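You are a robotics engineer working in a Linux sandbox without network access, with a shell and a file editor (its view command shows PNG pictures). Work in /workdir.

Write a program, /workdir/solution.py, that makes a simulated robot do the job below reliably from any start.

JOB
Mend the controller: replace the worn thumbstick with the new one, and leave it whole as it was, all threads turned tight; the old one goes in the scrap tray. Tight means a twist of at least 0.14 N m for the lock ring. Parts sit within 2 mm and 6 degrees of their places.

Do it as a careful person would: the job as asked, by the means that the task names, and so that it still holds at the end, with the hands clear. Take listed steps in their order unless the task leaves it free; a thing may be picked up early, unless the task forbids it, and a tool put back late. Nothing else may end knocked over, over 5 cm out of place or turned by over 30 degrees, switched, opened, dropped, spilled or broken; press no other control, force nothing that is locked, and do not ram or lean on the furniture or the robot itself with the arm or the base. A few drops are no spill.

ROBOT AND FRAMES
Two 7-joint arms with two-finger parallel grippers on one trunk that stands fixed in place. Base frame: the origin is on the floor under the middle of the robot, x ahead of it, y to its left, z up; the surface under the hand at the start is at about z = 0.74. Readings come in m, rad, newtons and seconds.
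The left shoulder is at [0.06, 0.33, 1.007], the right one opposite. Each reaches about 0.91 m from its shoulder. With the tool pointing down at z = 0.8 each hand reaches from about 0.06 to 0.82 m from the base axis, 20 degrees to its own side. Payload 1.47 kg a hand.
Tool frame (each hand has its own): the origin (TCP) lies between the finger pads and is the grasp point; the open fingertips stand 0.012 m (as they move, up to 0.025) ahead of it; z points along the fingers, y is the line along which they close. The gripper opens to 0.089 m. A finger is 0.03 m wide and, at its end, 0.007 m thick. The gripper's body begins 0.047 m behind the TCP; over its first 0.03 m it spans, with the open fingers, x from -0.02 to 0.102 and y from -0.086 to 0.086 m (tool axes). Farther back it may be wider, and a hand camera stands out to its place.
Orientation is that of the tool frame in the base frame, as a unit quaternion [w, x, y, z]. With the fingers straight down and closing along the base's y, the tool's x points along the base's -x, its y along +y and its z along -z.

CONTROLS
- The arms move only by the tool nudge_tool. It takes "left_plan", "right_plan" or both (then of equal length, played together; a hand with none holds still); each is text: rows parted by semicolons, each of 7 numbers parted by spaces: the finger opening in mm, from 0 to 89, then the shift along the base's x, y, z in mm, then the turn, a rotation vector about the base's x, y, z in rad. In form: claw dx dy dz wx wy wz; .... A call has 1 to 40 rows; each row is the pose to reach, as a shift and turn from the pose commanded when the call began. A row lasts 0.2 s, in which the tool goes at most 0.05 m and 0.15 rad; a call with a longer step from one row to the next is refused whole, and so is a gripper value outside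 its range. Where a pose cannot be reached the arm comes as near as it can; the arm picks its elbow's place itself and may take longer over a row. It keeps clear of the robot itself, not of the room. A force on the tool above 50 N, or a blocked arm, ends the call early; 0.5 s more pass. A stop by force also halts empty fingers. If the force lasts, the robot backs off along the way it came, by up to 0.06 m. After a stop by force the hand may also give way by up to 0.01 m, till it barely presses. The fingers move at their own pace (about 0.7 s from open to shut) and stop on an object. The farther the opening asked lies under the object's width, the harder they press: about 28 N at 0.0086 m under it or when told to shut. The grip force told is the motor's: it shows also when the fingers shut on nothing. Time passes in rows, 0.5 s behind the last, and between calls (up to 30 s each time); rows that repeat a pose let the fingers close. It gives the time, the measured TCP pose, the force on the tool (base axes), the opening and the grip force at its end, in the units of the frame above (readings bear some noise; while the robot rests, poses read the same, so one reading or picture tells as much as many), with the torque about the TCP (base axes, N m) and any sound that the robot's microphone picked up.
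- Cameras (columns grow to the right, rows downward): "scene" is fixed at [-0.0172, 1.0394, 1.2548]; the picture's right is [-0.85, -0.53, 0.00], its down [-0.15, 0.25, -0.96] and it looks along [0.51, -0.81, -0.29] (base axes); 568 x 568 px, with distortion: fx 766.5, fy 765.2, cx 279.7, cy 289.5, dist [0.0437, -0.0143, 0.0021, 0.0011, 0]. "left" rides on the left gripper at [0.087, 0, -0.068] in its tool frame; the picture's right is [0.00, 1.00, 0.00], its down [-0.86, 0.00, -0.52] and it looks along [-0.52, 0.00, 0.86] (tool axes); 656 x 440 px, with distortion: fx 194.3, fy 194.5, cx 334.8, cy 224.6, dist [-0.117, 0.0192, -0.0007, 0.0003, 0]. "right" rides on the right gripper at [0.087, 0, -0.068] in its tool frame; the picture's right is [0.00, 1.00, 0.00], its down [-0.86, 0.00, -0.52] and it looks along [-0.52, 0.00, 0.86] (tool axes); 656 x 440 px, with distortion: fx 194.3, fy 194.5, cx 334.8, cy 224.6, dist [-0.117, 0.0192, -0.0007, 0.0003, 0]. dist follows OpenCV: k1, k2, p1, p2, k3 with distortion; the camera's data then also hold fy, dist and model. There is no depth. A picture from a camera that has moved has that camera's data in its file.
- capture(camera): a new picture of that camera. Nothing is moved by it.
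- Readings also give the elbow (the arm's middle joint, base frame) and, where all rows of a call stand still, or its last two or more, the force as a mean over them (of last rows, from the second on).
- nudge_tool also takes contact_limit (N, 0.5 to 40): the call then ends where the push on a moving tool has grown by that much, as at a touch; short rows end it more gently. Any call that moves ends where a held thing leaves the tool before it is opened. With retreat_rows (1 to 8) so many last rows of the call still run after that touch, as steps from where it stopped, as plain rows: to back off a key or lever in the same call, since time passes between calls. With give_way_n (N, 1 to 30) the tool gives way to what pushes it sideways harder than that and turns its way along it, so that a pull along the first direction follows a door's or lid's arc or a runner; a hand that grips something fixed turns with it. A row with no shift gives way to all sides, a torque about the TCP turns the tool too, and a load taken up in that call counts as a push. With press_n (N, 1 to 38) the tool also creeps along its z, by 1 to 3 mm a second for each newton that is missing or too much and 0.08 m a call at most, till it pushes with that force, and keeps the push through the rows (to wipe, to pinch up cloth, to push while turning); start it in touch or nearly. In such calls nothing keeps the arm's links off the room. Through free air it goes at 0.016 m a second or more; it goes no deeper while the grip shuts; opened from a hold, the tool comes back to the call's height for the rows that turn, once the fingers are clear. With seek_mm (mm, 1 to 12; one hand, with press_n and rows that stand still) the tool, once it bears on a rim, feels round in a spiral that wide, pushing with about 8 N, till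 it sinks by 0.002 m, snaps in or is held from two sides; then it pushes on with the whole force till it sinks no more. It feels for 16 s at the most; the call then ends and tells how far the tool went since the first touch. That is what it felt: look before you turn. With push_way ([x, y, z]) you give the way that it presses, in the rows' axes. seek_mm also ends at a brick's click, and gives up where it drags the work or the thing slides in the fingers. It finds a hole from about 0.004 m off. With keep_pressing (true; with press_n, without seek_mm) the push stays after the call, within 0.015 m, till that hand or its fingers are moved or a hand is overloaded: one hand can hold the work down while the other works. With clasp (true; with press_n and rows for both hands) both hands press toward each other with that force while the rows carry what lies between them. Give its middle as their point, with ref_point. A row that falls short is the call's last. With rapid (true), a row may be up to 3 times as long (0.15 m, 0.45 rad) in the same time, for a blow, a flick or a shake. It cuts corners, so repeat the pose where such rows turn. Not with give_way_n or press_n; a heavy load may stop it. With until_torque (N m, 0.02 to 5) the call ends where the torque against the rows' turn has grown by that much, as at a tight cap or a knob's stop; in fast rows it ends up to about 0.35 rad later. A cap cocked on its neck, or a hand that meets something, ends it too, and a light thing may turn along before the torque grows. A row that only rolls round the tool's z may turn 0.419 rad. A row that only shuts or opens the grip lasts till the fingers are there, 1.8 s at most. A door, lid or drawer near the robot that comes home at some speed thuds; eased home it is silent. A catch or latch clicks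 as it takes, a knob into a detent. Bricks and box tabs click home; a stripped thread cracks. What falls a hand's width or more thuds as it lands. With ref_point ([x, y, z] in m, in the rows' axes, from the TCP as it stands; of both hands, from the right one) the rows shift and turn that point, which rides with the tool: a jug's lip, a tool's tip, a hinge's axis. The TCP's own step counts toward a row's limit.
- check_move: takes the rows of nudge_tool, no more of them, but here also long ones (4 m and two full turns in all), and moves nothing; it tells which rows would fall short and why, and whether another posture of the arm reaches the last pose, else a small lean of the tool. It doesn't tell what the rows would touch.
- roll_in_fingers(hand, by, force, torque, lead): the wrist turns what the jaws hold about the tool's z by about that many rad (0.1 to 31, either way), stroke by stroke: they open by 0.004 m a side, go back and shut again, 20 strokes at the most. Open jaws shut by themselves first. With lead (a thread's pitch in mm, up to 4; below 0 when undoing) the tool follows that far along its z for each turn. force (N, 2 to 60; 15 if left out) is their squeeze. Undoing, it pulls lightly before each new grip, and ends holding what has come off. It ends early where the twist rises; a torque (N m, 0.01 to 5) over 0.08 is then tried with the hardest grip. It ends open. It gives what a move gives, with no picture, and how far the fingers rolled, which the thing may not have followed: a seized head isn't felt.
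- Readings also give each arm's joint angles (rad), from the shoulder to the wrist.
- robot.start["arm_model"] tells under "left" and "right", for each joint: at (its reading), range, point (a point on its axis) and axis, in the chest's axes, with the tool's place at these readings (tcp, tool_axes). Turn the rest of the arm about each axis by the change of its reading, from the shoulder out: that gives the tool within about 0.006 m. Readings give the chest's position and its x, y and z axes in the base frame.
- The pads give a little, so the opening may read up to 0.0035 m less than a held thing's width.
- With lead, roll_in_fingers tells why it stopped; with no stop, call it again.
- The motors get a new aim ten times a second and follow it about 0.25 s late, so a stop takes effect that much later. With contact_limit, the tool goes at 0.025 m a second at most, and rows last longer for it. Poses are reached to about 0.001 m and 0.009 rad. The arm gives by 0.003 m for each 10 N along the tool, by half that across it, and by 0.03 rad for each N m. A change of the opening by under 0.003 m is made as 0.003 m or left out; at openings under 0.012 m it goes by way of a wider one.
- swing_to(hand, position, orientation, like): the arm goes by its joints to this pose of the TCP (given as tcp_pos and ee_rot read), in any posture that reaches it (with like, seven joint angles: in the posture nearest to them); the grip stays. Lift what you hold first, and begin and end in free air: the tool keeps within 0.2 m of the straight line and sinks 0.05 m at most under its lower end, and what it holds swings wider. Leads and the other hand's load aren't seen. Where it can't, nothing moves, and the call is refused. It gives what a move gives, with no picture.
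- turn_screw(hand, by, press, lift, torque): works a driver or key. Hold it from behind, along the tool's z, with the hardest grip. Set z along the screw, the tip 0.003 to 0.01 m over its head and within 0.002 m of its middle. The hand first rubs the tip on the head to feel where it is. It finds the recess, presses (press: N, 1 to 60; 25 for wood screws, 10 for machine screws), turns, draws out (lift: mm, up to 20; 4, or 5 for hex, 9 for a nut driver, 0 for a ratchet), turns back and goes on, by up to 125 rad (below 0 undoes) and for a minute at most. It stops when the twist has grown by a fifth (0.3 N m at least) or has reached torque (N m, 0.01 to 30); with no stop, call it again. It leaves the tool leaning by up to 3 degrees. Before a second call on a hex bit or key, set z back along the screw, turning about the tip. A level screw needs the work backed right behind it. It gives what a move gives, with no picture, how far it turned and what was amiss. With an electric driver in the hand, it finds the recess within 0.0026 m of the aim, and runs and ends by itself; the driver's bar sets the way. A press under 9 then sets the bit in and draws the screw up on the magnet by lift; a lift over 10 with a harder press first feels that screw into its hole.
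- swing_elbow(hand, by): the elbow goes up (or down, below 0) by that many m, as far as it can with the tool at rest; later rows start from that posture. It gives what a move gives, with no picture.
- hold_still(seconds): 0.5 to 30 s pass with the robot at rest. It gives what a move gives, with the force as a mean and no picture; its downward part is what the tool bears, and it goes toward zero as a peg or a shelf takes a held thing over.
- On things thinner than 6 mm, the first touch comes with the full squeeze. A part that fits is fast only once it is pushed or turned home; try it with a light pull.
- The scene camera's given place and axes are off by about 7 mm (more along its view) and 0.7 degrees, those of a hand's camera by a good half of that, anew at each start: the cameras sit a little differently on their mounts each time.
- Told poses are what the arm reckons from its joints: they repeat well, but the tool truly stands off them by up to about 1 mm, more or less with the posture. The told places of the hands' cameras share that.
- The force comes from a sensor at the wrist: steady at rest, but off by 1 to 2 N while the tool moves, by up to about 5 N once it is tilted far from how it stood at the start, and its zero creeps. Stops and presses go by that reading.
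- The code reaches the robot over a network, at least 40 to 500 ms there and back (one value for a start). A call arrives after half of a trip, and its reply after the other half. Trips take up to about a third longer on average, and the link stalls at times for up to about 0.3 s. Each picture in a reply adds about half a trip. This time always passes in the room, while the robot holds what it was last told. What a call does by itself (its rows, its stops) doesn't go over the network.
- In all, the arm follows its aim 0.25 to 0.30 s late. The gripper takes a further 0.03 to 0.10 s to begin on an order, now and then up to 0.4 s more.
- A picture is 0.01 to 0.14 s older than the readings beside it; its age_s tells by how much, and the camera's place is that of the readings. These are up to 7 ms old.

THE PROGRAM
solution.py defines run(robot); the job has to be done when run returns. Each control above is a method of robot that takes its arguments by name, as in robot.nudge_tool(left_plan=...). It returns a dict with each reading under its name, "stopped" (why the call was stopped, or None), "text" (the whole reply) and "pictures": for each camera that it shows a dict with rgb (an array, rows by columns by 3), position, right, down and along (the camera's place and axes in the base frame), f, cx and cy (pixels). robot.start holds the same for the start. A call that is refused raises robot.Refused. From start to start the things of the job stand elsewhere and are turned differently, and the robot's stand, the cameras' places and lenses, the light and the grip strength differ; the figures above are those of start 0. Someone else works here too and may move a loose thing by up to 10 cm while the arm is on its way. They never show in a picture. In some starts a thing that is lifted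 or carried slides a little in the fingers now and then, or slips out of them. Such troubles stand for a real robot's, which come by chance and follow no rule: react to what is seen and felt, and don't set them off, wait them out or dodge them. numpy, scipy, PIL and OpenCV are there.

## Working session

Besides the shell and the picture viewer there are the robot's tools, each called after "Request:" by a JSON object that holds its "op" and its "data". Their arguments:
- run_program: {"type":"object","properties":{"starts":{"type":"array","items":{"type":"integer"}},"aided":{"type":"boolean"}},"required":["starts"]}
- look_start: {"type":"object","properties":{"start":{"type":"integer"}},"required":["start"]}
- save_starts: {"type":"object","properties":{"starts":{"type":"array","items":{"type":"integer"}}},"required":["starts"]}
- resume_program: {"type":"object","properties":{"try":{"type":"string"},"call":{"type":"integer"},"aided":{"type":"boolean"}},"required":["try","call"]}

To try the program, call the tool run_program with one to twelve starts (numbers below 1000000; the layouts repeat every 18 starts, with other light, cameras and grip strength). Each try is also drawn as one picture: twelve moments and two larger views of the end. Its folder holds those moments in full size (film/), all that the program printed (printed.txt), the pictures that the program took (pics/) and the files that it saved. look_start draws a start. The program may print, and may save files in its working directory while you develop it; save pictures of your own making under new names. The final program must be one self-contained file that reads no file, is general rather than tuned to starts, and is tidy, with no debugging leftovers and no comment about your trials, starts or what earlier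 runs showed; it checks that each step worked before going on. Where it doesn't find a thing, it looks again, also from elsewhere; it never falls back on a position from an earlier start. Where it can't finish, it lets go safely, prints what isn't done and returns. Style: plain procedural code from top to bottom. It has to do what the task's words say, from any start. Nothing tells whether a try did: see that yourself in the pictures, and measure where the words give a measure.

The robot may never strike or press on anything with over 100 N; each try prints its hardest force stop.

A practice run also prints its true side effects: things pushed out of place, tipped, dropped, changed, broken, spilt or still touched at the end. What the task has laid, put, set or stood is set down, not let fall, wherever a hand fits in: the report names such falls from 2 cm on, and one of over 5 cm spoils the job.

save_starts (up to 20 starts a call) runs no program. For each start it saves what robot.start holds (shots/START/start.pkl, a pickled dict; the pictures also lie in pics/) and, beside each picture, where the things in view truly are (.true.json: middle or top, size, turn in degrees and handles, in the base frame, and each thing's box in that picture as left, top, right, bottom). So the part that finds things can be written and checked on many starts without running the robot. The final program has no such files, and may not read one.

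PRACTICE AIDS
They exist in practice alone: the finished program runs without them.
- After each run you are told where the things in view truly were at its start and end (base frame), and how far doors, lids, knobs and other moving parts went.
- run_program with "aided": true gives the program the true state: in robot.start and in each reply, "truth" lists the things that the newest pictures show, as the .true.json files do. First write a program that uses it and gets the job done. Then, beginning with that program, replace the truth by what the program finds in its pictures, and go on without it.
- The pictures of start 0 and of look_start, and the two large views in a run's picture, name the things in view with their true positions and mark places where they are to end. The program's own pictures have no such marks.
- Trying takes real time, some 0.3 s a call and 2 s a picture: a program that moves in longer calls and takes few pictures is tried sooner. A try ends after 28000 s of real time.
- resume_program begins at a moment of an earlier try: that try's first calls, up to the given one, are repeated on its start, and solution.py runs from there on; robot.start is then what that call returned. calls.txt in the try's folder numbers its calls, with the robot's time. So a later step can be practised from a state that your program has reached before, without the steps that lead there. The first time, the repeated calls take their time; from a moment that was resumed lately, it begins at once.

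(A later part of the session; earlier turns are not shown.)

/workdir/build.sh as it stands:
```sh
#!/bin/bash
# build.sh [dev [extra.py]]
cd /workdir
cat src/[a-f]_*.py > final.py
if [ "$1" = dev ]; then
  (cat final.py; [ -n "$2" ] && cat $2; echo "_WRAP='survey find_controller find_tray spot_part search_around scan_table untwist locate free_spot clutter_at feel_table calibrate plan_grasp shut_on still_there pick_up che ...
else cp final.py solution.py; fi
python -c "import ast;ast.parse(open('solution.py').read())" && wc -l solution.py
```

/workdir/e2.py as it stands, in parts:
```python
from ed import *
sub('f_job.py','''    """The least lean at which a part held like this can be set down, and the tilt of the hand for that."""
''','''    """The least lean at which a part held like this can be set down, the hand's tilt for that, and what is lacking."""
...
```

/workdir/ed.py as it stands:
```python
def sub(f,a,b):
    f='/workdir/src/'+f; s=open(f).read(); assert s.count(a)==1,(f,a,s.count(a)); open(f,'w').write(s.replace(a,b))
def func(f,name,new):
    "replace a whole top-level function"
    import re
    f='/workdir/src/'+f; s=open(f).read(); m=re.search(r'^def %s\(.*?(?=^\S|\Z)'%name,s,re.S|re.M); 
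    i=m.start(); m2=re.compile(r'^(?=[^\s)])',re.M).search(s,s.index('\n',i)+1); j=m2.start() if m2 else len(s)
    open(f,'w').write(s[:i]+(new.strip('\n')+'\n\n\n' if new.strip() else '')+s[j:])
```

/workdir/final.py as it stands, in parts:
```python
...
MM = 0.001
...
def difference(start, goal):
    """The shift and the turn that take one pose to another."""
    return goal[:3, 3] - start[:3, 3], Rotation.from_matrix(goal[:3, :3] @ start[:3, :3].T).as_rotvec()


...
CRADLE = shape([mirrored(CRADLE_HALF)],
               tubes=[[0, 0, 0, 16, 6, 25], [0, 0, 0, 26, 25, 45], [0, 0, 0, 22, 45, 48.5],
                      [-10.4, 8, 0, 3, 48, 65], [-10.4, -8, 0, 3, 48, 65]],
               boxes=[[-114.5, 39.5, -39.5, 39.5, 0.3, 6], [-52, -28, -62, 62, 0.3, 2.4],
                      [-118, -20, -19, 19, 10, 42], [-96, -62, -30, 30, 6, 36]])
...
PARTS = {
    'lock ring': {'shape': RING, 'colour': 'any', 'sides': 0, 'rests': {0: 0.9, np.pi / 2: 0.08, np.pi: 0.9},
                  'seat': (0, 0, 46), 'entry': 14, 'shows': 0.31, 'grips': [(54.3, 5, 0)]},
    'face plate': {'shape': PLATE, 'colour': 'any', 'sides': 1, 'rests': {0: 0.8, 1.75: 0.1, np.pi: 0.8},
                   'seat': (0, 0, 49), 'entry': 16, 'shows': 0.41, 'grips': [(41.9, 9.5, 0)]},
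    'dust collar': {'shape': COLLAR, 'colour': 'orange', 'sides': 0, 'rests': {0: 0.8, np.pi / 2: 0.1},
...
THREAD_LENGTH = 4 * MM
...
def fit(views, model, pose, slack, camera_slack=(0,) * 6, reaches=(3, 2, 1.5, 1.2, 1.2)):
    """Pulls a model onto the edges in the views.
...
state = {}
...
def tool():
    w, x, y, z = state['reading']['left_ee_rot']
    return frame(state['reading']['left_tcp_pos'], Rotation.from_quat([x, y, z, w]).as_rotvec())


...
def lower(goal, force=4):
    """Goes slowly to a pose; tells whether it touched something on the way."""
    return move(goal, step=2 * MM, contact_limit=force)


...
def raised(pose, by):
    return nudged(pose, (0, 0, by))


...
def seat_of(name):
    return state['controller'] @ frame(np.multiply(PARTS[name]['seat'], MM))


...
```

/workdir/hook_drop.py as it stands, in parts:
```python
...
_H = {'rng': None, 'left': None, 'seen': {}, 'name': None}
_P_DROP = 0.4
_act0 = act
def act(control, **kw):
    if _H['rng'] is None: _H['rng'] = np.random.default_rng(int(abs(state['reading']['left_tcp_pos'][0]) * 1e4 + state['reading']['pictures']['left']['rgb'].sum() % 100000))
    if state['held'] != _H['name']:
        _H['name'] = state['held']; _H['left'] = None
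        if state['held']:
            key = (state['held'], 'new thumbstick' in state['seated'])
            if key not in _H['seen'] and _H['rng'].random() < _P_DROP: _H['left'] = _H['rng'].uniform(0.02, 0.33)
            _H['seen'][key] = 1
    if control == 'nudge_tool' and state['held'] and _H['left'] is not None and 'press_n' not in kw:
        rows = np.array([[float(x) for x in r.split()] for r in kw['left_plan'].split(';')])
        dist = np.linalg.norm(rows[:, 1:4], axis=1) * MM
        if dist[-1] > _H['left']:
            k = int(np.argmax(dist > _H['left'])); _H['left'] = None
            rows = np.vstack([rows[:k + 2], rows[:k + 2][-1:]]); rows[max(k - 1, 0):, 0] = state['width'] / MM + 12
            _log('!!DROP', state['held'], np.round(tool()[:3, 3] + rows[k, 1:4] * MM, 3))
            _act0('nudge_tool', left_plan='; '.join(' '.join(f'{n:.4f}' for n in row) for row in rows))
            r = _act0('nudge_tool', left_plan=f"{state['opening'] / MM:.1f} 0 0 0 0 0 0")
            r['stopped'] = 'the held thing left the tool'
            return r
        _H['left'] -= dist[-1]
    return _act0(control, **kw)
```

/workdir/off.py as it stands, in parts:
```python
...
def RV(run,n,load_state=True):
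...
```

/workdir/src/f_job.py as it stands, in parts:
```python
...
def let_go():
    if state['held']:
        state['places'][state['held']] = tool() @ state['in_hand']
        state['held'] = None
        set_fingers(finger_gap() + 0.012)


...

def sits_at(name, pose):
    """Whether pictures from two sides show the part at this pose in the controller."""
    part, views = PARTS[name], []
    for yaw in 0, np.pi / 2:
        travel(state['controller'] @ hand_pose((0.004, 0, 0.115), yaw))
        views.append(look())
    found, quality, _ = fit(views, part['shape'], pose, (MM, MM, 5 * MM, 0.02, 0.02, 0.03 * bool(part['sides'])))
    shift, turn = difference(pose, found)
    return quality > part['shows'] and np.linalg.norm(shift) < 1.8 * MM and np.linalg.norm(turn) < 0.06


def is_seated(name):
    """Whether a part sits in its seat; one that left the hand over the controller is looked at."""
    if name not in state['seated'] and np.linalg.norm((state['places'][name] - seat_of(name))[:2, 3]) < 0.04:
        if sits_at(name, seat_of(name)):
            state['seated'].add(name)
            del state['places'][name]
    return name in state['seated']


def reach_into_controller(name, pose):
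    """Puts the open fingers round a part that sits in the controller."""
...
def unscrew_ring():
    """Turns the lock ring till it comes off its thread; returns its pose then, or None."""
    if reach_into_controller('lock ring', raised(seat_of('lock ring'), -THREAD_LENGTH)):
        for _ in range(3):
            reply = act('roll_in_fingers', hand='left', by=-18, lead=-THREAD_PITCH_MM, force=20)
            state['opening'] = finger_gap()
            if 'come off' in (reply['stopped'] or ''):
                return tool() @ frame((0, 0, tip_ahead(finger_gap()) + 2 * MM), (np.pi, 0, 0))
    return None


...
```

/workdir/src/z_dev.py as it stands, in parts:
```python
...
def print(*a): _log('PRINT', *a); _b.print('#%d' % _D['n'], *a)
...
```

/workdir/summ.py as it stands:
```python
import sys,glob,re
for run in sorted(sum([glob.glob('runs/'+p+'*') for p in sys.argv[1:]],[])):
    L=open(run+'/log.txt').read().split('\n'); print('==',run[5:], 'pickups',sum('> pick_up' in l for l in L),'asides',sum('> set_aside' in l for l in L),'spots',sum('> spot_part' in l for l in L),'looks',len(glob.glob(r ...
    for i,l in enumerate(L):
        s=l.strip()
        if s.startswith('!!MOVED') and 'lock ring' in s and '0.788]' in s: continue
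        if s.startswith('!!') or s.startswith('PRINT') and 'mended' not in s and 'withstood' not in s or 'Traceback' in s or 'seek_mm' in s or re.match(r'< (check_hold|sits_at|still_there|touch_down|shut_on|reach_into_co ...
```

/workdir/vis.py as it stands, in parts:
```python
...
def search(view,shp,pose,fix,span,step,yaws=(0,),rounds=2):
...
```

```bash
cd /workdir && python summ.py 020 && grep -c untwist runs/020*/log.txt | tr '\n' ' ' && python - <<'EOF'
import re,glob,numpy as np
for f in sorted(glob.glob('/workdir/runs/020*/log.txt')):
    q=np.array([[float(x) for x in m.split()] for m in re.findall(r' q \[([^\]]*)\]',open(f).read())])
    print(f[-20:-8],q[3:].min(0),q[3:].max(0))
EOF
```

```text
== 020_start141 pickups 4 asides 3 spots 8 looks 44
== 020_start142 pickups 5 asides 4 spots 9 looks 48
== 020_start143 pickups 4 asides 3 spots 8 looks 44
== 020_start144 pickups 4 asides 3 spots 8 looks 44
   < check_hold False 0.1s T [0.544, 0.268, 0.835] -84.0 0 <[-3.1  0.1 31.7] yaw -5.1 up 177.5>
== 020_start145 pickups 4 asides 3 spots 8 looks 44
   !!SLIDE #204 lock ring [ 0.5 -0.3 16.5] [ 0.63 -0.5  11.2 ] [0.626, 0.141, 0.795] -101.0 0 0.0531
== 020_start146 pickups 5 asides 4 spots 9 looks 48
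   #150 t=368.9 nudge <[635.5  89.8 815. ] yaw 1.0 up 179.7> F [-0.4, -7.5, 7.4] Tz -0.07 gap 0.0167 27.7 q [ 0.4  0.7  0.   1.5 -0.   0.9  0.4]   {'press_n': 8, 'seek_mm': 
== 020_start147 pickups 4 asides 3 spots 8 looks 44
   #126 t=331.2 nudge <[636.4  91.1 813.3] yaw 0.3 up 179.2> F [0.2, -0.3, 1.2] Tz 0.0 gap 0.0168 27.7 q [ 0.4  0.7  0.   1.5 -0.   1.   0.4] stopped in row 4 (left hand): i
== 020_start148 pickups 4 asides 3 spots 8 looks 44
   !!SLIDE #45 lock ring [ 0.34 -1.95 14.91] [-1.51  0.47 14.9 ] [0.675, 0.14, 0.84] -15.0 0 0.0541
   !!SLIDE #131 new thumbstick [-5.13  0.82 11.49] [-4.97  1.07 14.41] [0.682, 0.141, 0.807] 180.0 0 0.0168
   #133 t=363.6 nudge <[685.5 141.6 814.8] yaw 0.6 up 178.4> F [0.3, 0.1, 0.0] Tz -0.01 gap 0.0168 27.9 q [ 0.3  0.8 -0.   1.4  0.   1.   0.3] stopped in row 4 (left hand): 
== 020_start149 pickups 5 asides 4 spots 9 looks 48
== 020_start150 pickups 4 asides 3 spots 9 looks 46
   !!MOVED #138 dust collar [0.568, 0.317, 0.744] -90.0 -> [0.564, 0.414, 0.744] -90.0 0 tcp [0.5712, 0.3172, 0.7834]
   < still_there False 0.0s T [0.564, 0.414, 0.744] -90.0 0
== 020_start151 pickups 5 asides 4 spots 9 looks 48
== 020_start152 pickups 6 asides 4 spots 11 looks 55
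   #135 t=376.6 nudge <[635.8  40.6 814. ] yaw -1.3 up 179.6> F [-8.1, -3.0, 9.4] Tz 0.05 gap 0.0168 27.8 q [ 0.4  0.8  0.1  1.4 -0.1  1.   0.5]   {'press_n': 8, 'seek_mm': 
   !!SLIDE #159 dust collar [-5.24  0.3  23.07] [-125.61   53.35  110.4 ] [0.508, -0.016, 0.744] -17.0 0 0.0099
   PRINT The dust collar slipped out of the fingers.
   < sits_at False 5.2s T [0.508, -0.016, 0.744] -17.0 0
   !!MOVED #220 lock ring [0.638, 0.181, 0.746] -90.0 -> [0.553, 0.135, 0.746] -98.0 0 tcp [0.6373, 0.1804, 0.7831]
   < still_there False 0.0s T [0.553, 0.135, 0.746] -98.0 0
runs/020_start141/log.txt:0 runs/020_start142/log.txt:0 runs/020_start143/log.txt:0 runs/020_start144/log.txt:0 runs/020_start145/log.txt:0 runs/020_start146/log.txt:0 runs/020_start147/log.txt:0 runs/020_start148/log.txt:0 runs/020_start149/log.txt:0 runs/020_start150/log.txt:0 runs/020_start151/log.txt:0 runs/020_start152/log.txt:0 020_start141 [ 0.1 -0.3 -0.6  0.8 -0.3  0.3 -1.8] [0.8 1.1 0.4 2.7 0.4 1.3 3. ]
020_start142 [ 0.1 -0.4 -0.9  0.8 -0.4  0.3 -1.8] [1.2 1.1 0.3 2.6 0.7 1.4 2.8]
020_start143 [ 0.1 -0.3 -0.4  0.8 -0.4  0.3 -1.7] [0.7 1.2 0.4 2.6 0.4 1.5 2.7]
020_start144 [-0.2 -0.3 -0.6  1.2 -0.4  0.3 -1.8] [0.7 0.9 0.6 2.6 0.5 1.4 2.9]
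020_start145 [ 0.  -0.3 -0.7  0.6 -0.3  0.3 -1.9] [0.9 1.2 0.4 2.7 0.5 1.3 3. ]
020_start146 [ 0.  -0.3 -0.5  1.  -0.3  0.3 -1.8] [0.8 1.  0.4 2.6 0.4 1.3 3. ]
020_start147 [ 0.1 -0.3 -0.6  0.7 -0.2  0.3 -1.2] [0.9 1.2 0.3 2.6 0.4 1.4 3. ]
020_start148 [ 0.  -0.3 -0.6  0.7 -0.3  0.3 -1.8] [0.9 1.2 0.4 2.6 0.5 1.3 2.8]
020_start149 [ 0.2 -0.3 -0.4  0.8 -0.4  0.1 -1.6] [0.8 1.2 0.4 2.6 0.4 1.4 2.8]
020_start150 [ 0.2 -0.3 -0.8  0.8 -0.3  0.3 -1.7] [1.1 1.1 0.3 2.7 0.6 1.3 2.9]
020_start151 [-0.1 -0.3 -0.5  0.5 -0.3  0.1 -1.7] [0.8 1.1 0.3 2.6 0.4 1.6 2.9]
020_start152 [ 0.1 -0.3 -0.5  0.7 -0.4  0.3 -1.6] [0.8 1.2 0.5 2.6 0.4 1.3 2.9]
```

View /workdir/runs/020_start152/film.png

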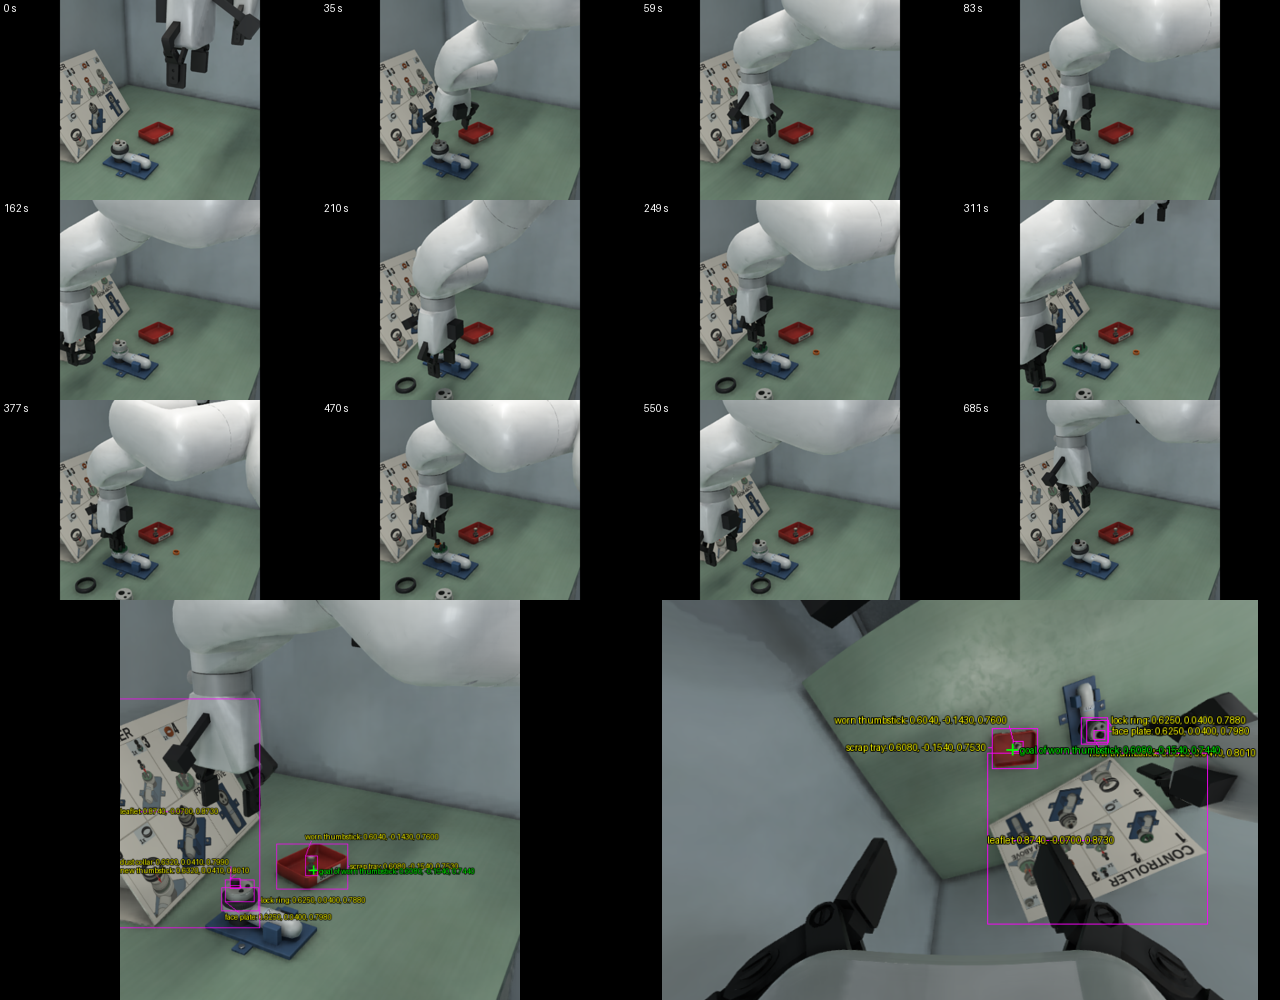

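```bash
cd /workdir && for r in 146 147 148 152 141; do echo == $r; awk '/> put_in \(new/{f=1} /< put_in/{if(f)exit} f' runs/020_start$r/log.txt | awk '/> insert/{g=1} g' | grep -vE "^ *> |fit \(view#[0-9]+\) " | sed 's/^ *//; s/ q \[[^]]*\]//; s/Tz [-0-9.]* //; s/nudge //' | cut -c1-210 | head -16; done
```

```text
== 146
#144 t=342.1 <[635.9  89.2 857.5] yaw 0.3 up 179.5> F [0.2, 0.0, -0.4] gap 0.0173 27.3   
< check_hold True 0.2s T [0.632, 0.09, 0.844] 90.0 0 <[-3.5  0.2 30. ] yaw 0.0 up 179.9>
#146 t=343.8 <[636.   89.4 856.6] yaw -0.1 up 179.7> F [0.3, 0.1, -0.2] gap 0.0173 27.7   {'contact_limit': 8}
#147 t=348.4 <[635.5  89.2 822.7] yaw -0.1 up 179.6> F [0.3, -0.2, 0.0] gap 0.0173 28.3   {'contact_limit': 4}
#148 t=349.8 <[635.4  89.3 822.9] yaw 0.1 up 179.9> F [0.2, 0.0, -0.2] gap 0.0173 27.3   {'contact_limit': 8}
#149 t=351.5 <[635.7  89.1 817.5] yaw 0.1 up 179.9> F [0.3, 0.1, -0.3] gap 0.0173 27.9 stopped in row 6 touch c  {'contact_limit': 5}
#150 t=368.9 <[635.5  89.8 815. ] yaw 1.0 up 179.7> F [-0.4, -7.5, 7.4] gap 0.0167 27.7   {'press_n': 8, 'seek_mm': 3}
["left joints allow a turn about the tool's z of: [3.84, -2.967]", 'the left tool went since the first touch: [-0.0003, 0.0008, 0.0]']
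#151 t=370.3 <[635.5  89.9 815. ] yaw 1.0 up 179.5> F [0.2, 0.0, -0.1] gap 0.0289 0.1   
released new thumbstick [0.632, 0.09, 0.801] 91.0 0
#152 t=372.7 <[634.9  98.6 849.2] yaw 2.1 up 179.2> F [0.1, 0.0, -0.2] gap 0.0289 0.1   
< insert None 35.4s  
#153 t=374.1 <[635.1  98.7 856.4] yaw 2.1 up 179.3> F [0.3, -0.1, -0.2] gap 0.0289 0.1   
#154 t=375.5 <[629.6  89.2 856.1] yaw 0.1 up 179.9> F [0.3, -0.1, -0.4] gap 0.0289 0.0   
#156 t=379.2 <[629.2  88.9 855.6] yaw 89.8 up 179.8> F [0.2, 0.0, -0.2] gap 0.0289 0.1   
fit (view#155, view#157) <[632.3  89.3 784.6] yaw -0.0 up 0.4> q=0.53 [-0.04  0.03 -0.42] [-0.41 -0.03 -0.05] 
== 147
#119 t=310.3 <[635.9  92.  854.6] yaw 0.0 up 179.9> F [0.4, -0.2, 0.2] gap 0.0168 28.4   
< check_hold True 0.1s T [0.632, 0.091, 0.842] 180.0 0 <[-4.6 -0.2 30.8] yaw 0.0 up 179.9>
#121 t=312.2 <[636.4  91.1 854.7] yaw 0.0 up 179.9> F [0.4, -0.3, 0.2] gap 0.0168 27.7   {'contact_limit': 8}
#122 t=316.9 <[636.7  91.2 822.6] yaw 0.0 up 179.9> F [0.2, -0.4, 0.2] gap 0.0168 28.3   {'contact_limit': 4}
#123 t=318.4 <[636.2  92.  821.7] yaw 0.0 up 179.9> F [0.2, -0.5, 0.3] gap 0.0168 27.7   {'contact_limit': 8}
#124 t=319.9 <[636.5  91.1 821.5] yaw 0.5 up 179.6> F [0.3, 0.2, 0.1] gap 0.0168 27.5   {'contact_limit': 8}
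#125 t=321.8 <[635.8  91.5 816. ] yaw 0.0 up 179.8> F [0.1, -0.2, 0.4] gap 0.0168 27.8 stopped in row 6 touch c  {'contact_limit': 5}
#126 t=331.2 <[636.4  91.1 813.3] yaw 0.3 up 179.2> F [0.2, -0.3, 1.2] gap 0.0168 27.7 stopped in row 4 (left hand): it sank and bears again, or is held from two sides; the comm  {'press_n': 8, 'seek_mm': 3}
["left joints allow a turn about the tool's z of: [3.84, -2.967]", 'the left tool went since the first touch: [0.0001, -0.0004, -0.003]', 'stopped in row 4 (left hand): it sank and bears again, or is held from 
#127 t=332.3 <[636.3  91.1 813.2] yaw 0.2 up 179.2> F [0.0, -0.3, 0.4] gap 0.0287 0.0   
released new thumbstick [0.632, 0.09, 0.801] -180.0 0
#128 t=334.8 <[636.9  90.6 853.5] yaw 0.3 up 179.2> F [0.0, -0.1, 0.1] gap 0.0287 0.1   
< insert None 26.7s  
#129 t=336.3 <[627.9  91.5 854.1] yaw -0.2 up 179.8> F [0.4, -0.2, 0.3] gap 0.0287 0.0   
#131 t=340.3 <[629.8  91.3 854.5] yaw 90.2 up 179.9> F [0.3, -0.1, 0.4] gap 0.0287 0.1   
fit (view#130, view#132) <[631.9  91.6 783. ] yaw 0.2 up 0.1> q=0.51 [ 0.21 -0.01 -0.1 ] [-0.09  0.03  0.13] 
== 148
#128 t=348.0 <[687.6 141.  854.4] yaw -0.1 up 179.7> F [0.3, -0.1, -0.2] gap 0.0173 27.7   
< check_hold True 0.2s T [0.683, 0.14, 0.843] 179.0 0 <[-4.5  0.1 30.3] yaw 0.0 up 179.8>
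#130 t=350.0 <[687.1 141.9 854.5] yaw 0.3 up 179.7> F [0.3, -0.2, -0.2] gap 0.0173 28.0   {'contact_limit': 8}
#131 t=354.8 <[687.  142.  821.4] yaw -0.1 up 179.7> F [0.4, -0.1, 0.2] gap 0.0168 27.5   {'contact_limit': 4}
!!SLIDE #131 new thumbstick [-5.13  0.82 11.49] [-4.97  1.07 14.41] [0.682, 0.141, 0.807] 180.0 0 0.0168
#132 t=356.5 <[687.  141.6 817.5] yaw 0.1 up 179.8> F [0.4, -0.2, -0.3] gap 0.0168 27.5 stopped in row 5 touch c  {'contact_limit': 5}
#133 t=363.6 <[685.5 141.6 814.8] yaw 0.6 up 178.4> F [0.3, 0.1, 0.0] gap 0.0168 27.9 stopped in row 4 (left hand): it sank and bears again, or is held from two sides; the comm  {'press_n': 8, 'seek_mm': 3}
["left joints allow a turn about the tool's z of: [3.665, -3.142]", 'the left tool went since the first touch: [-0.0015, 0.0, 0.0003]', 'stopped in row 4 (left hand): it sank and bears again, or is held from tw
#134 t=364.8 <[685.5 141.6 814.8] yaw 0.6 up 178.4> F [0.4, 0.0, 0.1] gap 0.0288 0.0   
released new thumbstick [0.682, 0.14, 0.801] -180.0 0
#135 t=367.4 <[685.1 141.4 854.3] yaw 0.6 up 178.4> F [0.4, -0.1, -0.2] gap 0.0291 0.0   
< insert None 22.0s  
#136 t=368.9 <[679.9 141.3 854.2] yaw 0.1 up 179.7> F [0.5, -0.4, 0.1] gap 0.0288 0.1   
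#138 t=373.1 <[679.2 142.1 853.8] yaw 90.2 up 179.8> F [0.2, -0.1, 0.2] gap 0.0288 0.1   
fit (view#137, view#139) <[682.5 141.8 783.2] yaw -0.1 up 0.3> q=0.39 [-0.06  0.23  0.05] [-0.31  0.04 -0.23] 
< sits_at True 4.7s T [0.682, 0.14, 0.801] -180.0 0 
== 152
#130 t=350.3 <[636.3  39.8 856.2] yaw 0.1 up 179.7> F [-0.2, 0.0, 0.0] gap 0.0168 27.7   
< check_hold True 0.1s T [0.632, 0.04, 0.843] -180.0 0 <[-3.8  0.1 30.1] yaw 0.0 up 179.8>
#132 t=352.3 <[635.7  40.8 855.2] yaw 0.1 up 179.7> F [-0.4, 0.1, 0.3] gap 0.0168 27.8   {'contact_limit': 8}
#133 t=357.0 <[636.1  40.5 822.3] yaw 0.1 up 179.6> F [-0.6, -0.1, 0.4] gap 0.0168 27.2   {'contact_limit': 4}
#134 t=359.0 <[635.7  40.3 816.4] yaw 0.1 up 179.7> F [-0.4, 0.1, 0.3] gap 0.0168 28.1 stopped in row 7 touch c  {'contact_limit': 5}
#135 t=376.6 <[635.8  40.6 814. ] yaw -1.3 up 179.6> F [-8.1, -3.0, 9.4] gap 0.0168 27.8   {'press_n': 8, 'seek_mm': 3}
["left joints allow a turn about the tool's z of: [3.84, -2.967]", 'the left tool went since the first touch: [-0.0002, 0.0006, 0.0]']
#136 t=378.1 <[635.6  40.7 813.9] yaw -1.3 up 179.6> F [-0.7, -0.2, 0.1] gap 0.0288 0.1   
released new thumbstick [0.632, 0.04, 0.801] 179.0 0
#137 t=380.7 <[638.3  45.9 850. ] yaw -0.8 up 179.6> F [-0.6, 0.0, 0.2] gap 0.0288 0.0   
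< insert None 38.4s  
#138 t=382.2 <[639.3  46.6 854.8] yaw -0.8 up 179.6> F [-0.6, -0.3, -0.1] gap 0.0288 0.0   
#139 t=383.8 <[628.2  40.1 854.6] yaw 0.2 up 179.6> F [-0.4, 0.1, 0.2] gap 0.0288 0.0   
#141 t=387.8 <[628.9  40.7 854.8] yaw 90.0 up 179.7> F [-0.7, -0.1, 0.3] gap 0.0288 0.1   
fit (view#140, view#142) <[632.3  40.3 783.8] yaw -0.5 up 0.4> q=0.58 [ 0.3  -0.07 -0.18] [-0.45  0.04 -0.56] 
< sits_at True 6.5s T [0.632, 0.041, 0.801] 179.0 0 
== 141
#113 t=305.4 <[634.9  89.6 855.4] yaw -0.1 up 179.7> F [-0.8, -0.1, 0.5] gap 0.0166 21.2   
< check_hold True 0.2s T [0.631, 0.089, 0.842] 0.0 0 <[-4.1  0.1 29.9] yaw 0.0 up 179.8>
#115 t=307.3 <[635.6  90.7 855.5] yaw -0.1 up 179.7> F [-0.7, -0.3, 0.4] gap 0.0166 22.0   {'contact_limit': 8}
#116 t=312.0 <[635.9  90.4 822. ] yaw 0.3 up 179.4> F [-0.6, -0.3, 0.5] gap 0.0166 22.4   {'contact_limit': 4}
#117 t=314.5 <[635.9  90.  814.5] yaw 0.0 up 179.9> F [-3.1, 0.7, 4.1] gap 0.0166 22.0   {'contact_limit': 5}
#118 t=316.0 <[635.9  90.  814.4] yaw 0.1 up 179.8> F [-0.8, -0.2, 0.4] gap 0.0282 0.1   
released new thumbstick [0.632, 0.09, 0.801] 0.0 0
#119 t=318.5 <[635.7  90.6 852.6] yaw 0.1 up 179.7> F [-0.9, -0.3, 0.3] gap 0.0282 0.0   
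< insert None 16.2s  
#120 t=320.0 <[635.9  90.6 854.6] yaw 0.1 up 179.7> F [-0.9, -0.2, 0.4] gap 0.0282 0.1   
#121 t=321.5 <[628.3  90.5 855.2] yaw 0.1 up 179.7> F [-0.7, -0.1, 0.6] gap 0.0282 0.0   
#123 t=325.4 <[629.4  90.3 854.7] yaw 89.7 up 179.8> F [-0.8, -0.1, 0.7] gap 0.0282 0.1   
fit (view#122, view#124) <[632.3  90.2 783.9] yaw -0.0 up 0.1> q=0.55 [ 0.62 -0.22 -0.08] [-0.11 -0.08 -0.12] 
< sits_at True 5.5s T [0.632, 0.09, 0.801] 0.0 0 
```

```bash
cd /workdir && cat > t27.py <<'EOF'
import re,glob,collections,numpy as np
R=collections.defaultdict(list)
for f in sorted(glob.glob('runs/*/log.txt')):
    L=open(f).read().split('\n')
    for i,l in enumerate(L):
        m=re.match(r' *> sits_at \((.*?), ',l)
        if m:
            j=next((j for j in range(i,len(L)) if '< sits_at' in L[j]),None)
            if j is None: continue
            q=re.search(r'q=([\d.]+) (\[.*?\]) (\[.*?\])',L[j-1])
            if q: R[m.group(1),'True' in L[j]].append((float(q.group(1)),f[5:-8],q.group(2),q.group(3),L[j].split('T [')[-1]))
for k in sorted(R):
    v=sorted(R[k]); print(k,len(v),[x[0] for x in v[:12]],'...',v[len(v)//2][0],v[-1][0])
    if not k[1]:
        for x in v[-6:]: print('    ',x)
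    else:
        for x in v[:2]: print('    ',x)
EOF
python t27.py
```

```text
('dust collar', False) 4 [0.2, 0.21, 0.25, 0.49] ... 0.25 0.49
     (0.2, '019_start138', '[ 0.16  0.21 -0.79]', '[-0.07  0.04  0.  ]', '0.565, 0.087, 0.744] -168.0 0 ')
     (0.21, '019_start135', '[-0.35 -0.    0.42]', '[ 0.05 -0.06  0.  ]', '0.532, 0.159, 0.746] 85.0 167 ')
     (0.25, '020_start152', '[-0.28  0.68 -0.75]', '[-0.05  0.   -0.  ]', '0.508, -0.016, 0.744] -17.0 0 ')
     (0.49, '015_start122', '[ 0.06  0.03 -2.56]', '[-0.04  0.08  0.  ]', '0.633, 0.04, 0.799] -90.0 0 ')
('dust collar', True) 62 [0.37, 0.38, 0.4, 0.41, 0.41, 0.42, 0.42, 0.44, 0.45, 0.47, 0.48, 0.48] ... 0.52 0.61
     (0.37, '015_start119', '[ 0.03  0.12 -0.51]', '[-0.29  0.01 -0.  ]', '0.582, 0.14, 0.799] -91.0 0 ')
     (0.38, '015_start14', '[ 0.03  0.13 -0.15]', '[-0.24  0.   -0.  ]', '0.632, 0.04, 0.799] -90.0 0 ')
('face plate', True) 62 [0.29, 0.32, 0.49, 0.49, 0.5, 0.51, 0.51, 0.52, 0.52, 0.52, 0.52, 0.52] ... 0.57 0.64
     (0.29, '017_start131', '[ 0.18  0.09 -1.58]', '[0.04 0.34 0.37]', '0.626, -0.01, 0.801] -66.0 9 ')
     (0.32, '018_start136', '[ 0.11  0.18 -1.13]', '[-0.21  0.45  0.32]', '0.652, 0.119, 0.762] -116.0 100 ')
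('lock ring', False) 1 [0.2] ... 0.2 0.2
     (0.2, '018_start136', '[ 0.24 -0.04  0.4 ]', '[-0.22  0.57  0.  ]', '0.721, 0.168, 0.746] 177.0 0 ')
('lock ring', True) 120 [0.34, 0.36, 0.37, 0.37, 0.38, 0.38, 0.38, 0.38, 0.38, 0.38, 0.38, 0.39] ... 0.43 0.6
     (0.34, '020_start148', '[ 0.16 -0.5   0.81]', '[-0.1   0.36  0.  ]', '0.675, 0.14, 0.788] -82.0 0 ')
     (0.36, '015_start119', '[-0.01 -0.11 -0.32]', '[0.16 0.22 0.  ]', '0.575, 0.14, 0.792] -91.0 0 ')
('new thumbstick', True) 64 [0.39, 0.39, 0.39, 0.4, 0.42, 0.42, 0.43, 0.43, 0.44, 0.45, 0.46, 0.46] ... 0.53 0.6
     (0.39, '014_start5', '[-0.01 -0.   -0.07]', '[-0.09  0.31 -0.36]', '0.632, -0.01, 0.801] 179.0 0 ')
     (0.39, '015_start121', '[0.01 0.08 0.37]', '[-0.53  0.26  0.01]', '0.682, 0.04, 0.801] -179.0 0 ')
('worn thumbstick', True) 1 [0.68] ... 0.68 0.68
     (0.68, '019_start132', '[ 0.24 -0.16  0.91]', '[-0.02  0.26  0.13]', '0.632, 0.09, 0.801] -90.0 0 ')
```

```bash
cd /workdir && cat > t28.py <<'EOF'
from off import *
import re
def pairs(run):
    L=open(run+'/log.txt').read().split('\n'); out=[]
    for i,l in enumerate(L):
        m=re.match(r' *> sits_at \((.*?), ',l)
        if m:
            j=next(j for j in range(i,len(L)) if '< sits_at' in L[j])
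            out.append((m.group(1),[int(x) for x in re.findall(r'view#(\d+)',L[j-1])],'True' in L[j]))
    return out
def Q(views,name,dz=0):
    part=PARTS[name]; pose=raised(seat_of(name),dz)
    f,q,_=fit(views, part['shape'], pose, (MM, MM, 5 * MM, 0.02, 0.02, 0.03 * bool(part['sides'])))
    s,t=difference(pose,f); return '%.2f%s'%(q,' ' if np.linalg.norm(s)<1.8*MM and np.linalg.norm(t)<0.06 else '*')
if __name__=='__main__':
  for run in sorted(glob.glob('runs/020*')+glob.glob('runs/019*')):
    P=[p for p in pairs(run) if p[2]]
    if len(P)<5: continue
    V=[[RV(run,n) for n in p[1]] for p in P[-5:]]
    c=[fit(v,CRADLE,state['controller'],(MM,MM,MM,0,0,0.01))[1] for v in V]
    print(run[5:],'cradle %.2f'%np.mean(c),'| stick',Q(V[0],'new thumbstick'),'| collar',Q(V[1],'dust collar'),'neg',Q(V[0],'dust collar'),'| plate',Q(V[2],'face plate'),'neg',Q(V[1],'face plate'),'| ring',Q(V[3],'lock ring'),'neg',Q(V[2],'lock ring'),Q(V[4],'lock ring'),'| tight',Q(V[4],'lock ring',-0.004),'neg',Q(V[2],'lock ring',-0.004),Q(V[3],'lock ring',-0.004))
EOF
python t28.py
```

```text
019_start132 cradle 0.80 | stick 0.60  | collar 0.60  neg 0.23  | plate 0.56  neg 0.31  | ring 0.41  neg 0.20  0.43* | tight 0.43  neg 0.24  0.41*
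019_start135 cradle 0.67 | stick 0.60  | collar 0.49  neg 0.21  | plate 0.50  neg 0.29  | ring 0.42  neg 0.19  0.41* | tight 0.42  neg 0.24  0.42*
019_start138 cradle 0.78 | stick 0.57  | collar 0.52  neg 0.19  | plate 0.60  neg 0.31  | ring 0.39  neg 0.26* 0.38* | tight 0.38  neg 0.27  0.39*
019_start139 cradle 0.79 | stick 0.60  | collar 0.54  neg 0.23  | plate 0.57  neg 0.31  | ring 0.40  neg 0.23* 0.40* | tight 0.41  neg 0.25  0.40*
019_start140 cradle 0.79 | stick 0.60  | collar 0.51  neg 0.22  | plate 0.55  neg 0.29  | ring 0.47  neg 0.22  0.45* | tight 0.46  neg 0.28  0.47*
020_start141 cradle 0.76 | stick 0.55  | collar 0.52  neg 0.21  | plate 0.52  neg 0.30  | ring 0.40  neg 0.20  0.42* | tight 0.42  neg 0.23  0.40*
020_start142 cradle 0.76 | stick 0.57  | collar 0.51  neg 0.20  | plate 0.56  neg 0.33* | ring 0.42  neg 0.19  0.42* | tight 0.42  neg 0.23  0.42*
020_start143 cradle 0.80 | stick 0.53  | collar 0.54  neg 0.18  | plate 0.54  neg 0.34  | ring 0.43  neg 0.18  0.45* | tight 0.44  neg 0.22  0.44*
020_start144 cradle 0.72 | stick 0.46  | collar 0.45  neg 0.21  | plate 0.58  neg 0.31  | ring 0.40  neg 0.16  0.37* | tight 0.38  neg 0.20  0.40*
020_start145 cradle 0.82 | stick 0.59  | collar 0.56  neg 0.23  | plate 0.58  neg 0.29  | ring 0.42  neg 0.22* 0.43* | tight 0.43  neg 0.24  0.42*
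020_start146 cradle 0.79 | stick 0.53  | collar 0.52  neg 0.17  | plate 0.58  neg 0.29  | ring 0.41  neg 0.18* 0.42* | tight 0.42  neg 0.22  0.41*
020_start147 cradle 0.80 | stick 0.51  | collar 0.58  neg 0.22  | plate 0.59  neg 0.27  | ring 0.44  neg 0.18  0.42* | tight 0.42  neg 0.23  0.45*
020_start148 cradle 0.66 | stick 0.39  | collar 0.48  neg 0.20  | plate 0.52  neg 0.27  | ring 0.38  neg 0.17  0.34* | tight 0.34  neg 0.19  0.38*
020_start149 cradle 0.78 | stick 0.54  | collar 0.55  neg 0.27  | plate 0.49  neg 0.31  | ring 0.43  neg 0.25* 0.43* | tight 0.43  neg 0.25  0.42*
020_start150 cradle 0.67 | stick 0.56  | collar 0.57  neg 0.23  | plate 0.51  neg 0.31  | ring 0.42  neg 0.23  0.41* | tight 0.42  neg 0.27  0.42*
020_start151 cradle 0.75 | stick 0.58  | collar 0.58  neg 0.22  | plate 0.49  neg 0.30  | ring 0.41  neg 0.24  0.44* | tight 0.44  neg 0.25  0.41*
020_start152 cradle 0.82 | stick 0.58  | collar 0.61  neg 0.28  | plate 0.54  neg 0.34  | ring 0.45  neg 0.23  0.48* | tight 0.48  neg 0.27  0.46*
```

```bash
cd /workdir && cat > e3.py <<'EOF'
from ed import *
sub('f_job.py','''def sits_at(name, pose):
    """Whether pictures from two sides show the part at this pose in the controller."""
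''','''def sits_at(name, pose, felt):
    """Whether pictures from two sides show the part at this pose; they may be fainter if it was felt to go there."""
''')
sub('f_job.py','''    return quality > part['shows'] and np.linalg.norm(shift) < 1.8 * MM and np.linalg.norm(turn) < 0.06
''','''    clear = quality > part['shows'] * (0.85 if felt else 1)
    return clear and np.linalg.norm(shift) < 1.8 * MM and np.linalg.norm(turn) < 0.06
''')
func('f_job.py','is_seated','''
def is_seated(name):
    """Whether a part sits in its seat; one that left the hand over the controller is looked at."""
    if name not in state['seated']:
        way = difference(seat_of(name), state['places'][name])[0]
        if np.linalg.norm(way[:2]) < 0.04 and sits_at(name, seat_of(name), felt=np.linalg.norm(way) < 4 * MM):
            state['seated'].add(name)
            del state['places'][name]
    return name in state['seated']
''')
sub('f_job.py',"""raised(seat_of('lock ring'), -THREAD_LENGTH))
    return False""","""raised(seat_of('lock ring'), -THREAD_LENGTH), felt=True)
    return False""")
sub('f_job.py','''    if state['held']:
        lower(raised(goal, -2 * MM), 5)
    if state['held'] and tool()[2, 3] > goal[2, 3] + 1.5 * MM:
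''','''    for force in 5, 9:
        if state['held'] and tool()[2, 3] > goal[2, 3] + 1.5 * MM:
            lower(raised(goal, -2 * MM), force)
    if state['held'] and tool()[2, 3] > goal[2, 3] + 1.5 * MM:
''')
EOF
python e3.py && sed -e 's/_P_DROP = 0.4/_P_DROP = {"new thumbstick": 1.0, "worn thumbstick": 0.5}/; s/< _P_DROP:/< _P_DROP.get(state["held"], 0.2):/' hook_drop.py > hook_stick.py && ./build.sh dev hook_stick.py && awk 'length>120' final.py; grep -n "_P_DROP" hook_stick.py
```

```text
1406 solution.py
5:_P_DROP = {"new thumbstick": 1.0, "worn thumbstick": 0.5}
13:            if key not in _H['seen'] and _H['rng'].random() < _P_DROP.get(state["held"], 0.2): _H['left'] = _H['rng'].uniform(0.02, 0.33)
```

Request:
{"op": "run_program", "data": {"starts": [127,136,137,153,154,155,156,157], "aided": true}}

```text
start 127: the program ran to its end; ended at 791 s after 357 calls; force stops 0; side effects: none; picture: runs/021_start127/film.png
truly, at the start (base frame, m): new thumbstick middle [0.581, -0.005, 0.756], turned 81.0 degrees; face plate middle [0.625, 0.14, 0.798], turned -90.0 degrees; lock ring middle [0.625, 0.14, 0.788], turned -90.0 degrees; worn thumbstick middle [0.632, 0.14, 0.8], turned -90.0 degrees; scrap tray top [0.642, -0.126, 0.744], turned 78.0 degrees; scrap tray middle [0.642, -0.126, 0.753], turned 78.0 degrees
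truly, at the end (base frame, m): new thumbstick middle [0.632, 0.14, 0.801], turned 180.0 degrees; face plate middle [0.626, 0.14, 0.798], turned -90.0 degrees; lock ring middle [0.625, 0.14, 0.788], turned -91.0 degrees; worn thumbstick middle [0.635, -0.128, 0.752], turned 131.0 degrees; scrap tray top [0.633, -0.127, 0.744], turned 85.0 degrees; leaflet middle [0.863, 0.057, 0.873], turned -106.0 degrees; scrap tray middle [0.633, -0.127, 0.753], turned 85.0 degrees
#63 The face plate slipped out of the fingers.
#112 The worn thumbstick slipped out of the fingers.
#170 The new thumbstick slipped out of the fingers.
#282 The face plate slipped out of the fingers.
#352 The controller is mended, and the worn thumbstick is in the scrap tray.

start 136: the program ran to its end; ended at 459 s after 192 calls; force stops 0; side effects: none; picture: runs/021_start136/film.png
truly, at the start (base frame, m): new thumbstick middle [0.652, -0.068, 0.756], turned -167.0 degrees; face plate middle [0.675, 0.04, 0.798], turned -90.0 degrees; lock ring middle [0.675, 0.04, 0.788], turned -90.0 degrees; worn thumbstick middle [0.682, 0.04, 0.8], turned -90.0 degrees; scrap tray top [0.556, -0.177, 0.744], turned -173.0 degrees; scrap tray middle [0.556, -0.177, 0.753], turned -173.0 degrees
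truly, at the end (base frame, m): new thumbstick middle [0.652, -0.068, 0.756], turned -167.0 degrees; dust collar middle [0.657, 0.297, 0.744], turned -90.0 degrees; face plate middle [0.529, 0.18, 0.762], turned 21.0 degrees; lock ring middle [0.643, 0.188, 0.746], turned -90.0 degrees; worn thumbstick middle [0.783, 0.095, 0.748], turned 170.0 degrees; scrap tray top [0.556, -0.177, 0.744], turned -173.0 degrees; leaflet middle [0.907, -0.03, 0.873], turned -85.0 degrees; scrap tray middle [0.556, -0.177, 0.753], turned -173.0 degrees
#64 The face plate slipped out of the fingers.
#114 The worn thumbstick slipped out of the fingers.
#189 Stopped: the worn thumbstick could not be laid in the tray. Not done: scrap the worn thumbstick, put in the new thumbstick, put in the dust collar, put in the face plate, screw on the lock ring.

start 137: the program ran to its end; ended at 799 s after 273 calls; force stops 0; side effects: none; picture: runs/021_start137/film.png
truly, at the start (base frame, m): new thumbstick middle [0.578, -0.003, 0.756], turned 85.0 degrees; face plate middle [0.575, 0.14, 0.798], turned -90.0 degrees; lock ring middle [0.575, 0.14, 0.788], turned -90.0 degrees; worn thumbstick middle [0.582, 0.14, 0.8], turned -90.0 degrees; scrap tray top [0.509, -0.188, 0.744], turned -81.0 degrees; scrap tray middle [0.509, -0.188, 0.753], turned -81.0 degrees
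truly, at the end (base frame, m): new thumbstick middle [0.489, -0.178, 0.76], turned -62.0 degrees; dust collar middle [0.469, 0.012, 0.744], turned -90.0 degrees; face plate middle [0.491, 0.284, 0.762], turned 91.0 degrees; lock ring middle [0.612, 0.275, 0.746], turned -90.0 degrees; worn thumbstick middle [0.582, -0.002, 0.748], turned 160.0 degrees; scrap tray top [0.509, -0.188, 0.744], turned -81.0 degrees; scrap tray middle [0.509, -0.188, 0.753], turned -81.0 degrees
#62 The face plate slipped out of the fingers.
#170 The worn thumbstick slipped out of the fingers.
#270 Stopped: the new thumbstick was not found. Not done: put in the new thumbstick, put in the dust collar, put in the face plate, screw on the lock ring.

start 153: the program ran to its end; ended at 1106 s after 399 calls; force stops 0; side effects: none; picture: runs/021_start153/film.png
truly, at the start (base frame, m): new thumbstick middle [0.53, 0.227, 0.756], turned 86.0 degrees; face plate middle [0.575, 0.09, 0.798], turned -90.0 degrees; lock ring middle [0.575, 0.09, 0.788], turned -90.0 degrees; worn thumbstick middle [0.582, 0.09, 0.8], turned -90.0 degrees; scrap tray top [0.473, -0.205, 0.744], turned 138.0 degrees; scrap tray middle [0.473, -0.205, 0.753], turned 138.0 degrees; leaflet middle [0.812, 0.031, 0.873], turned -85.0 degrees
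truly, at the end (base frame, m): new thumbstick middle [0.582, 0.09, 0.801], turned -90.0 degrees; face plate middle [0.576, 0.09, 0.798], turned -90.0 degrees; lock ring middle [0.575, 0.09, 0.788], turned -89.0 degrees; worn thumbstick middle [0.481, -0.206, 0.752], turned -142.0 degrees; scrap tray top [0.473, -0.206, 0.744], turned 138.0 degrees; leaflet middle [0.812, 0.031, 0.873], turned -85.0 degrees; scrap tray middle [0.473, -0.206, 0.753], turned 138.0 degrees
#95 The worn thumbstick slipped out of the fingers.
#167 The new thumbstick slipped out of the fingers.
#280 The dust collar slipped out of the fingers.
#396 The controller is mended, and the worn thumbstick is in the scrap tray.

start 154: the program ran to its end; ended at 840 s after 343 calls; force stops 0; side effects: none; picture: runs/021_start154/film.png
truly, at the start (base frame, m): new thumbstick middle [0.652, -0.068, 0.756], turned -167.0 degrees; face plate middle [0.675, 0.04, 0.798], turned -90.0 degrees; lock ring middle [0.675, 0.04, 0.788], turned -90.0 degrees; worn thumbstick middle [0.682, 0.04, 0.8], turned -90.0 degrees; scrap tray top [0.556, -0.177, 0.744], turned -173.0 degrees; scrap tray middle [0.556, -0.177, 0.753], turned -173.0 degrees
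truly, at the end (base frame, m): new thumbstick middle [0.682, 0.04, 0.801], turned -90.0 degrees; face plate middle [0.675, 0.041, 0.798], turned -89.0 degrees; lock ring middle [0.675, 0.04, 0.788], turned -55.0 degrees; worn thumbstick middle [0.547, -0.168, 0.752], turned -44.0 degrees; scrap tray top [0.556, -0.177, 0.744], turned -173.0 degrees; leaflet middle [0.907, -0.03, 0.873], turned -85.0 degrees; scrap tray middle [0.556, -0.177, 0.753], turned -173.0 degrees
#100 The worn thumbstick slipped out of the fingers.
#151 The new thumbstick slipped out of the fingers.
#231 The dust collar slipped out of the fingers.
#296 The lock ring slipped out of the fingers.
#338 The controller is mended, and the worn thumbstick is in the scrap tray.

start 155: the program ran to its end; ended at 523 s after 198 calls; force stops 1, the hardest at 50 N; side effects: service worn was dropped, not set down; picture: runs/021_start155/film.png
truly, at the start (base frame, m): new thumbstick middle [0.578, -0.003, 0.756], turned 85.0 degrees; face plate middle [0.575, 0.14, 0.798], turned -90.0 degrees; lock ring middle [0.575, 0.14, 0.788], turned -90.0 degrees; worn thumbstick middle [0.582, 0.14, 0.8], turned -90.0 degrees; scrap tray top [0.509, -0.189, 0.744], turned -81.0 degrees; scrap tray middle [0.509, -0.189, 0.753], turned -81.0 degrees
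truly, at the end (base frame, m): new thumbstick middle [0.578, -0.003, 0.756], turned 85.0 degrees; dust collar middle [0.468, 0.013, 0.744], turned -90.0 degrees; face plate middle [0.504, 0.286, 0.749], turned -121.0 degrees; lock ring middle [0.613, 0.275, 0.746], turned -91.0 degrees; worn thumbstick middle [0.577, 0.087, 0.757], turned 71.0 degrees; scrap tray top [0.509, -0.189, 0.744], turned -81.0 degrees; leaflet middle [0.903, 0.148, 0.873], turned -90.0 degrees; scrap tray middle [0.509, -0.189, 0.753], turned -81.0 degrees
#67 The face plate slipped out of the fingers.
#132 The worn thumbstick slipped out of the fingers.
#195 Stopped: the worn thumbstick is out of reach. Not done: scrap the worn thumbstick, put in the new thumbstick, put in the dust collar, put in the face plate, screw on the lock ring.

start 156: the program ran to its end; ended at 411 s after 137 calls; force stops 0; side effects: none; picture: runs/021_start156/film.png
truly, at the start (base frame, m): new thumbstick middle [0.774, 0.042, 0.756], turned 108.0 degrees; face plate middle [0.725, 0.14, 0.798], turned -90.0 degrees; lock ring middle [0.725, 0.14, 0.788], turned -90.0 degrees; worn thumbstick middle [0.732, 0.14, 0.8], turned -90.0 degrees; scrap tray top [0.645, -0.101, 0.744], turned 164.0 degrees; scrap tray middle [0.645, -0.101, 0.753], turned 164.0 degrees
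truly, at the end (base frame, m): new thumbstick middle [0.774, 0.042, 0.756], turned 108.0 degrees; dust collar middle [0.558, 0.031, 0.744], turned -90.0 degrees; face plate middle [0.552, 0.314, 0.749], turned -90.0 degrees; lock ring middle [0.658, 0.284, 0.746], turned -91.0 degrees; worn thumbstick middle [0.783, -0.093, 0.748], turned 30.0 degrees; scrap tray top [0.645, -0.101, 0.744], turned 164.0 degrees; scrap tray middle [0.645, -0.101, 0.753], turned 164.0 degrees
#99 The worn thumbstick slipped out of the fingers.
#135 Stopped: the worn thumbstick was not found. Not done: scrap the worn thumbstick, put in the new thumbstick, put in the dust collar, put in the face plate, screw on the lock ring.

start 157: the program ran to its end; ended at 651 s after 266 calls; force stops 0; side effects: none; picture: runs/021_start157/film.png
truly, at the start (base frame, m): new thumbstick middle [0.705, -0.013, 0.756], turned 165.0 degrees; face plate middle [0.675, 0.04, 0.798], turned -90.0 degrees; lock ring middle [0.675, 0.04, 0.788], turned -90.0 degrees; worn thumbstick middle [0.682, 0.04, 0.8], turned -90.0 degrees; scrap tray top [0.613, -0.089, 0.744], turned 88.0 degrees; scrap tray middle [0.613, -0.089, 0.753], turned 88.0 degrees
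truly, at the end (base frame, m): new thumbstick middle [0.682, 0.04, 0.801], turned 0.0 degrees; face plate middle [0.675, 0.04, 0.798], turned -90.0 degrees; lock ring middle [0.675, 0.04, 0.788], turned -97.0 degrees; worn thumbstick middle [0.607, -0.084, 0.76], turned -127.0 degrees; scrap tray top [0.613, -0.089, 0.744], turned 88.0 degrees; scrap tray middle [0.613, -0.089, 0.753], turned 88.0 degrees; leaflet middle [0.916, 0.118, 0.873], turned -99.0 degrees
#116 The new thumbstick slipped out of the fingers.
#264 The controller is mended, and the worn thumbstick is in the scrap tray.
```

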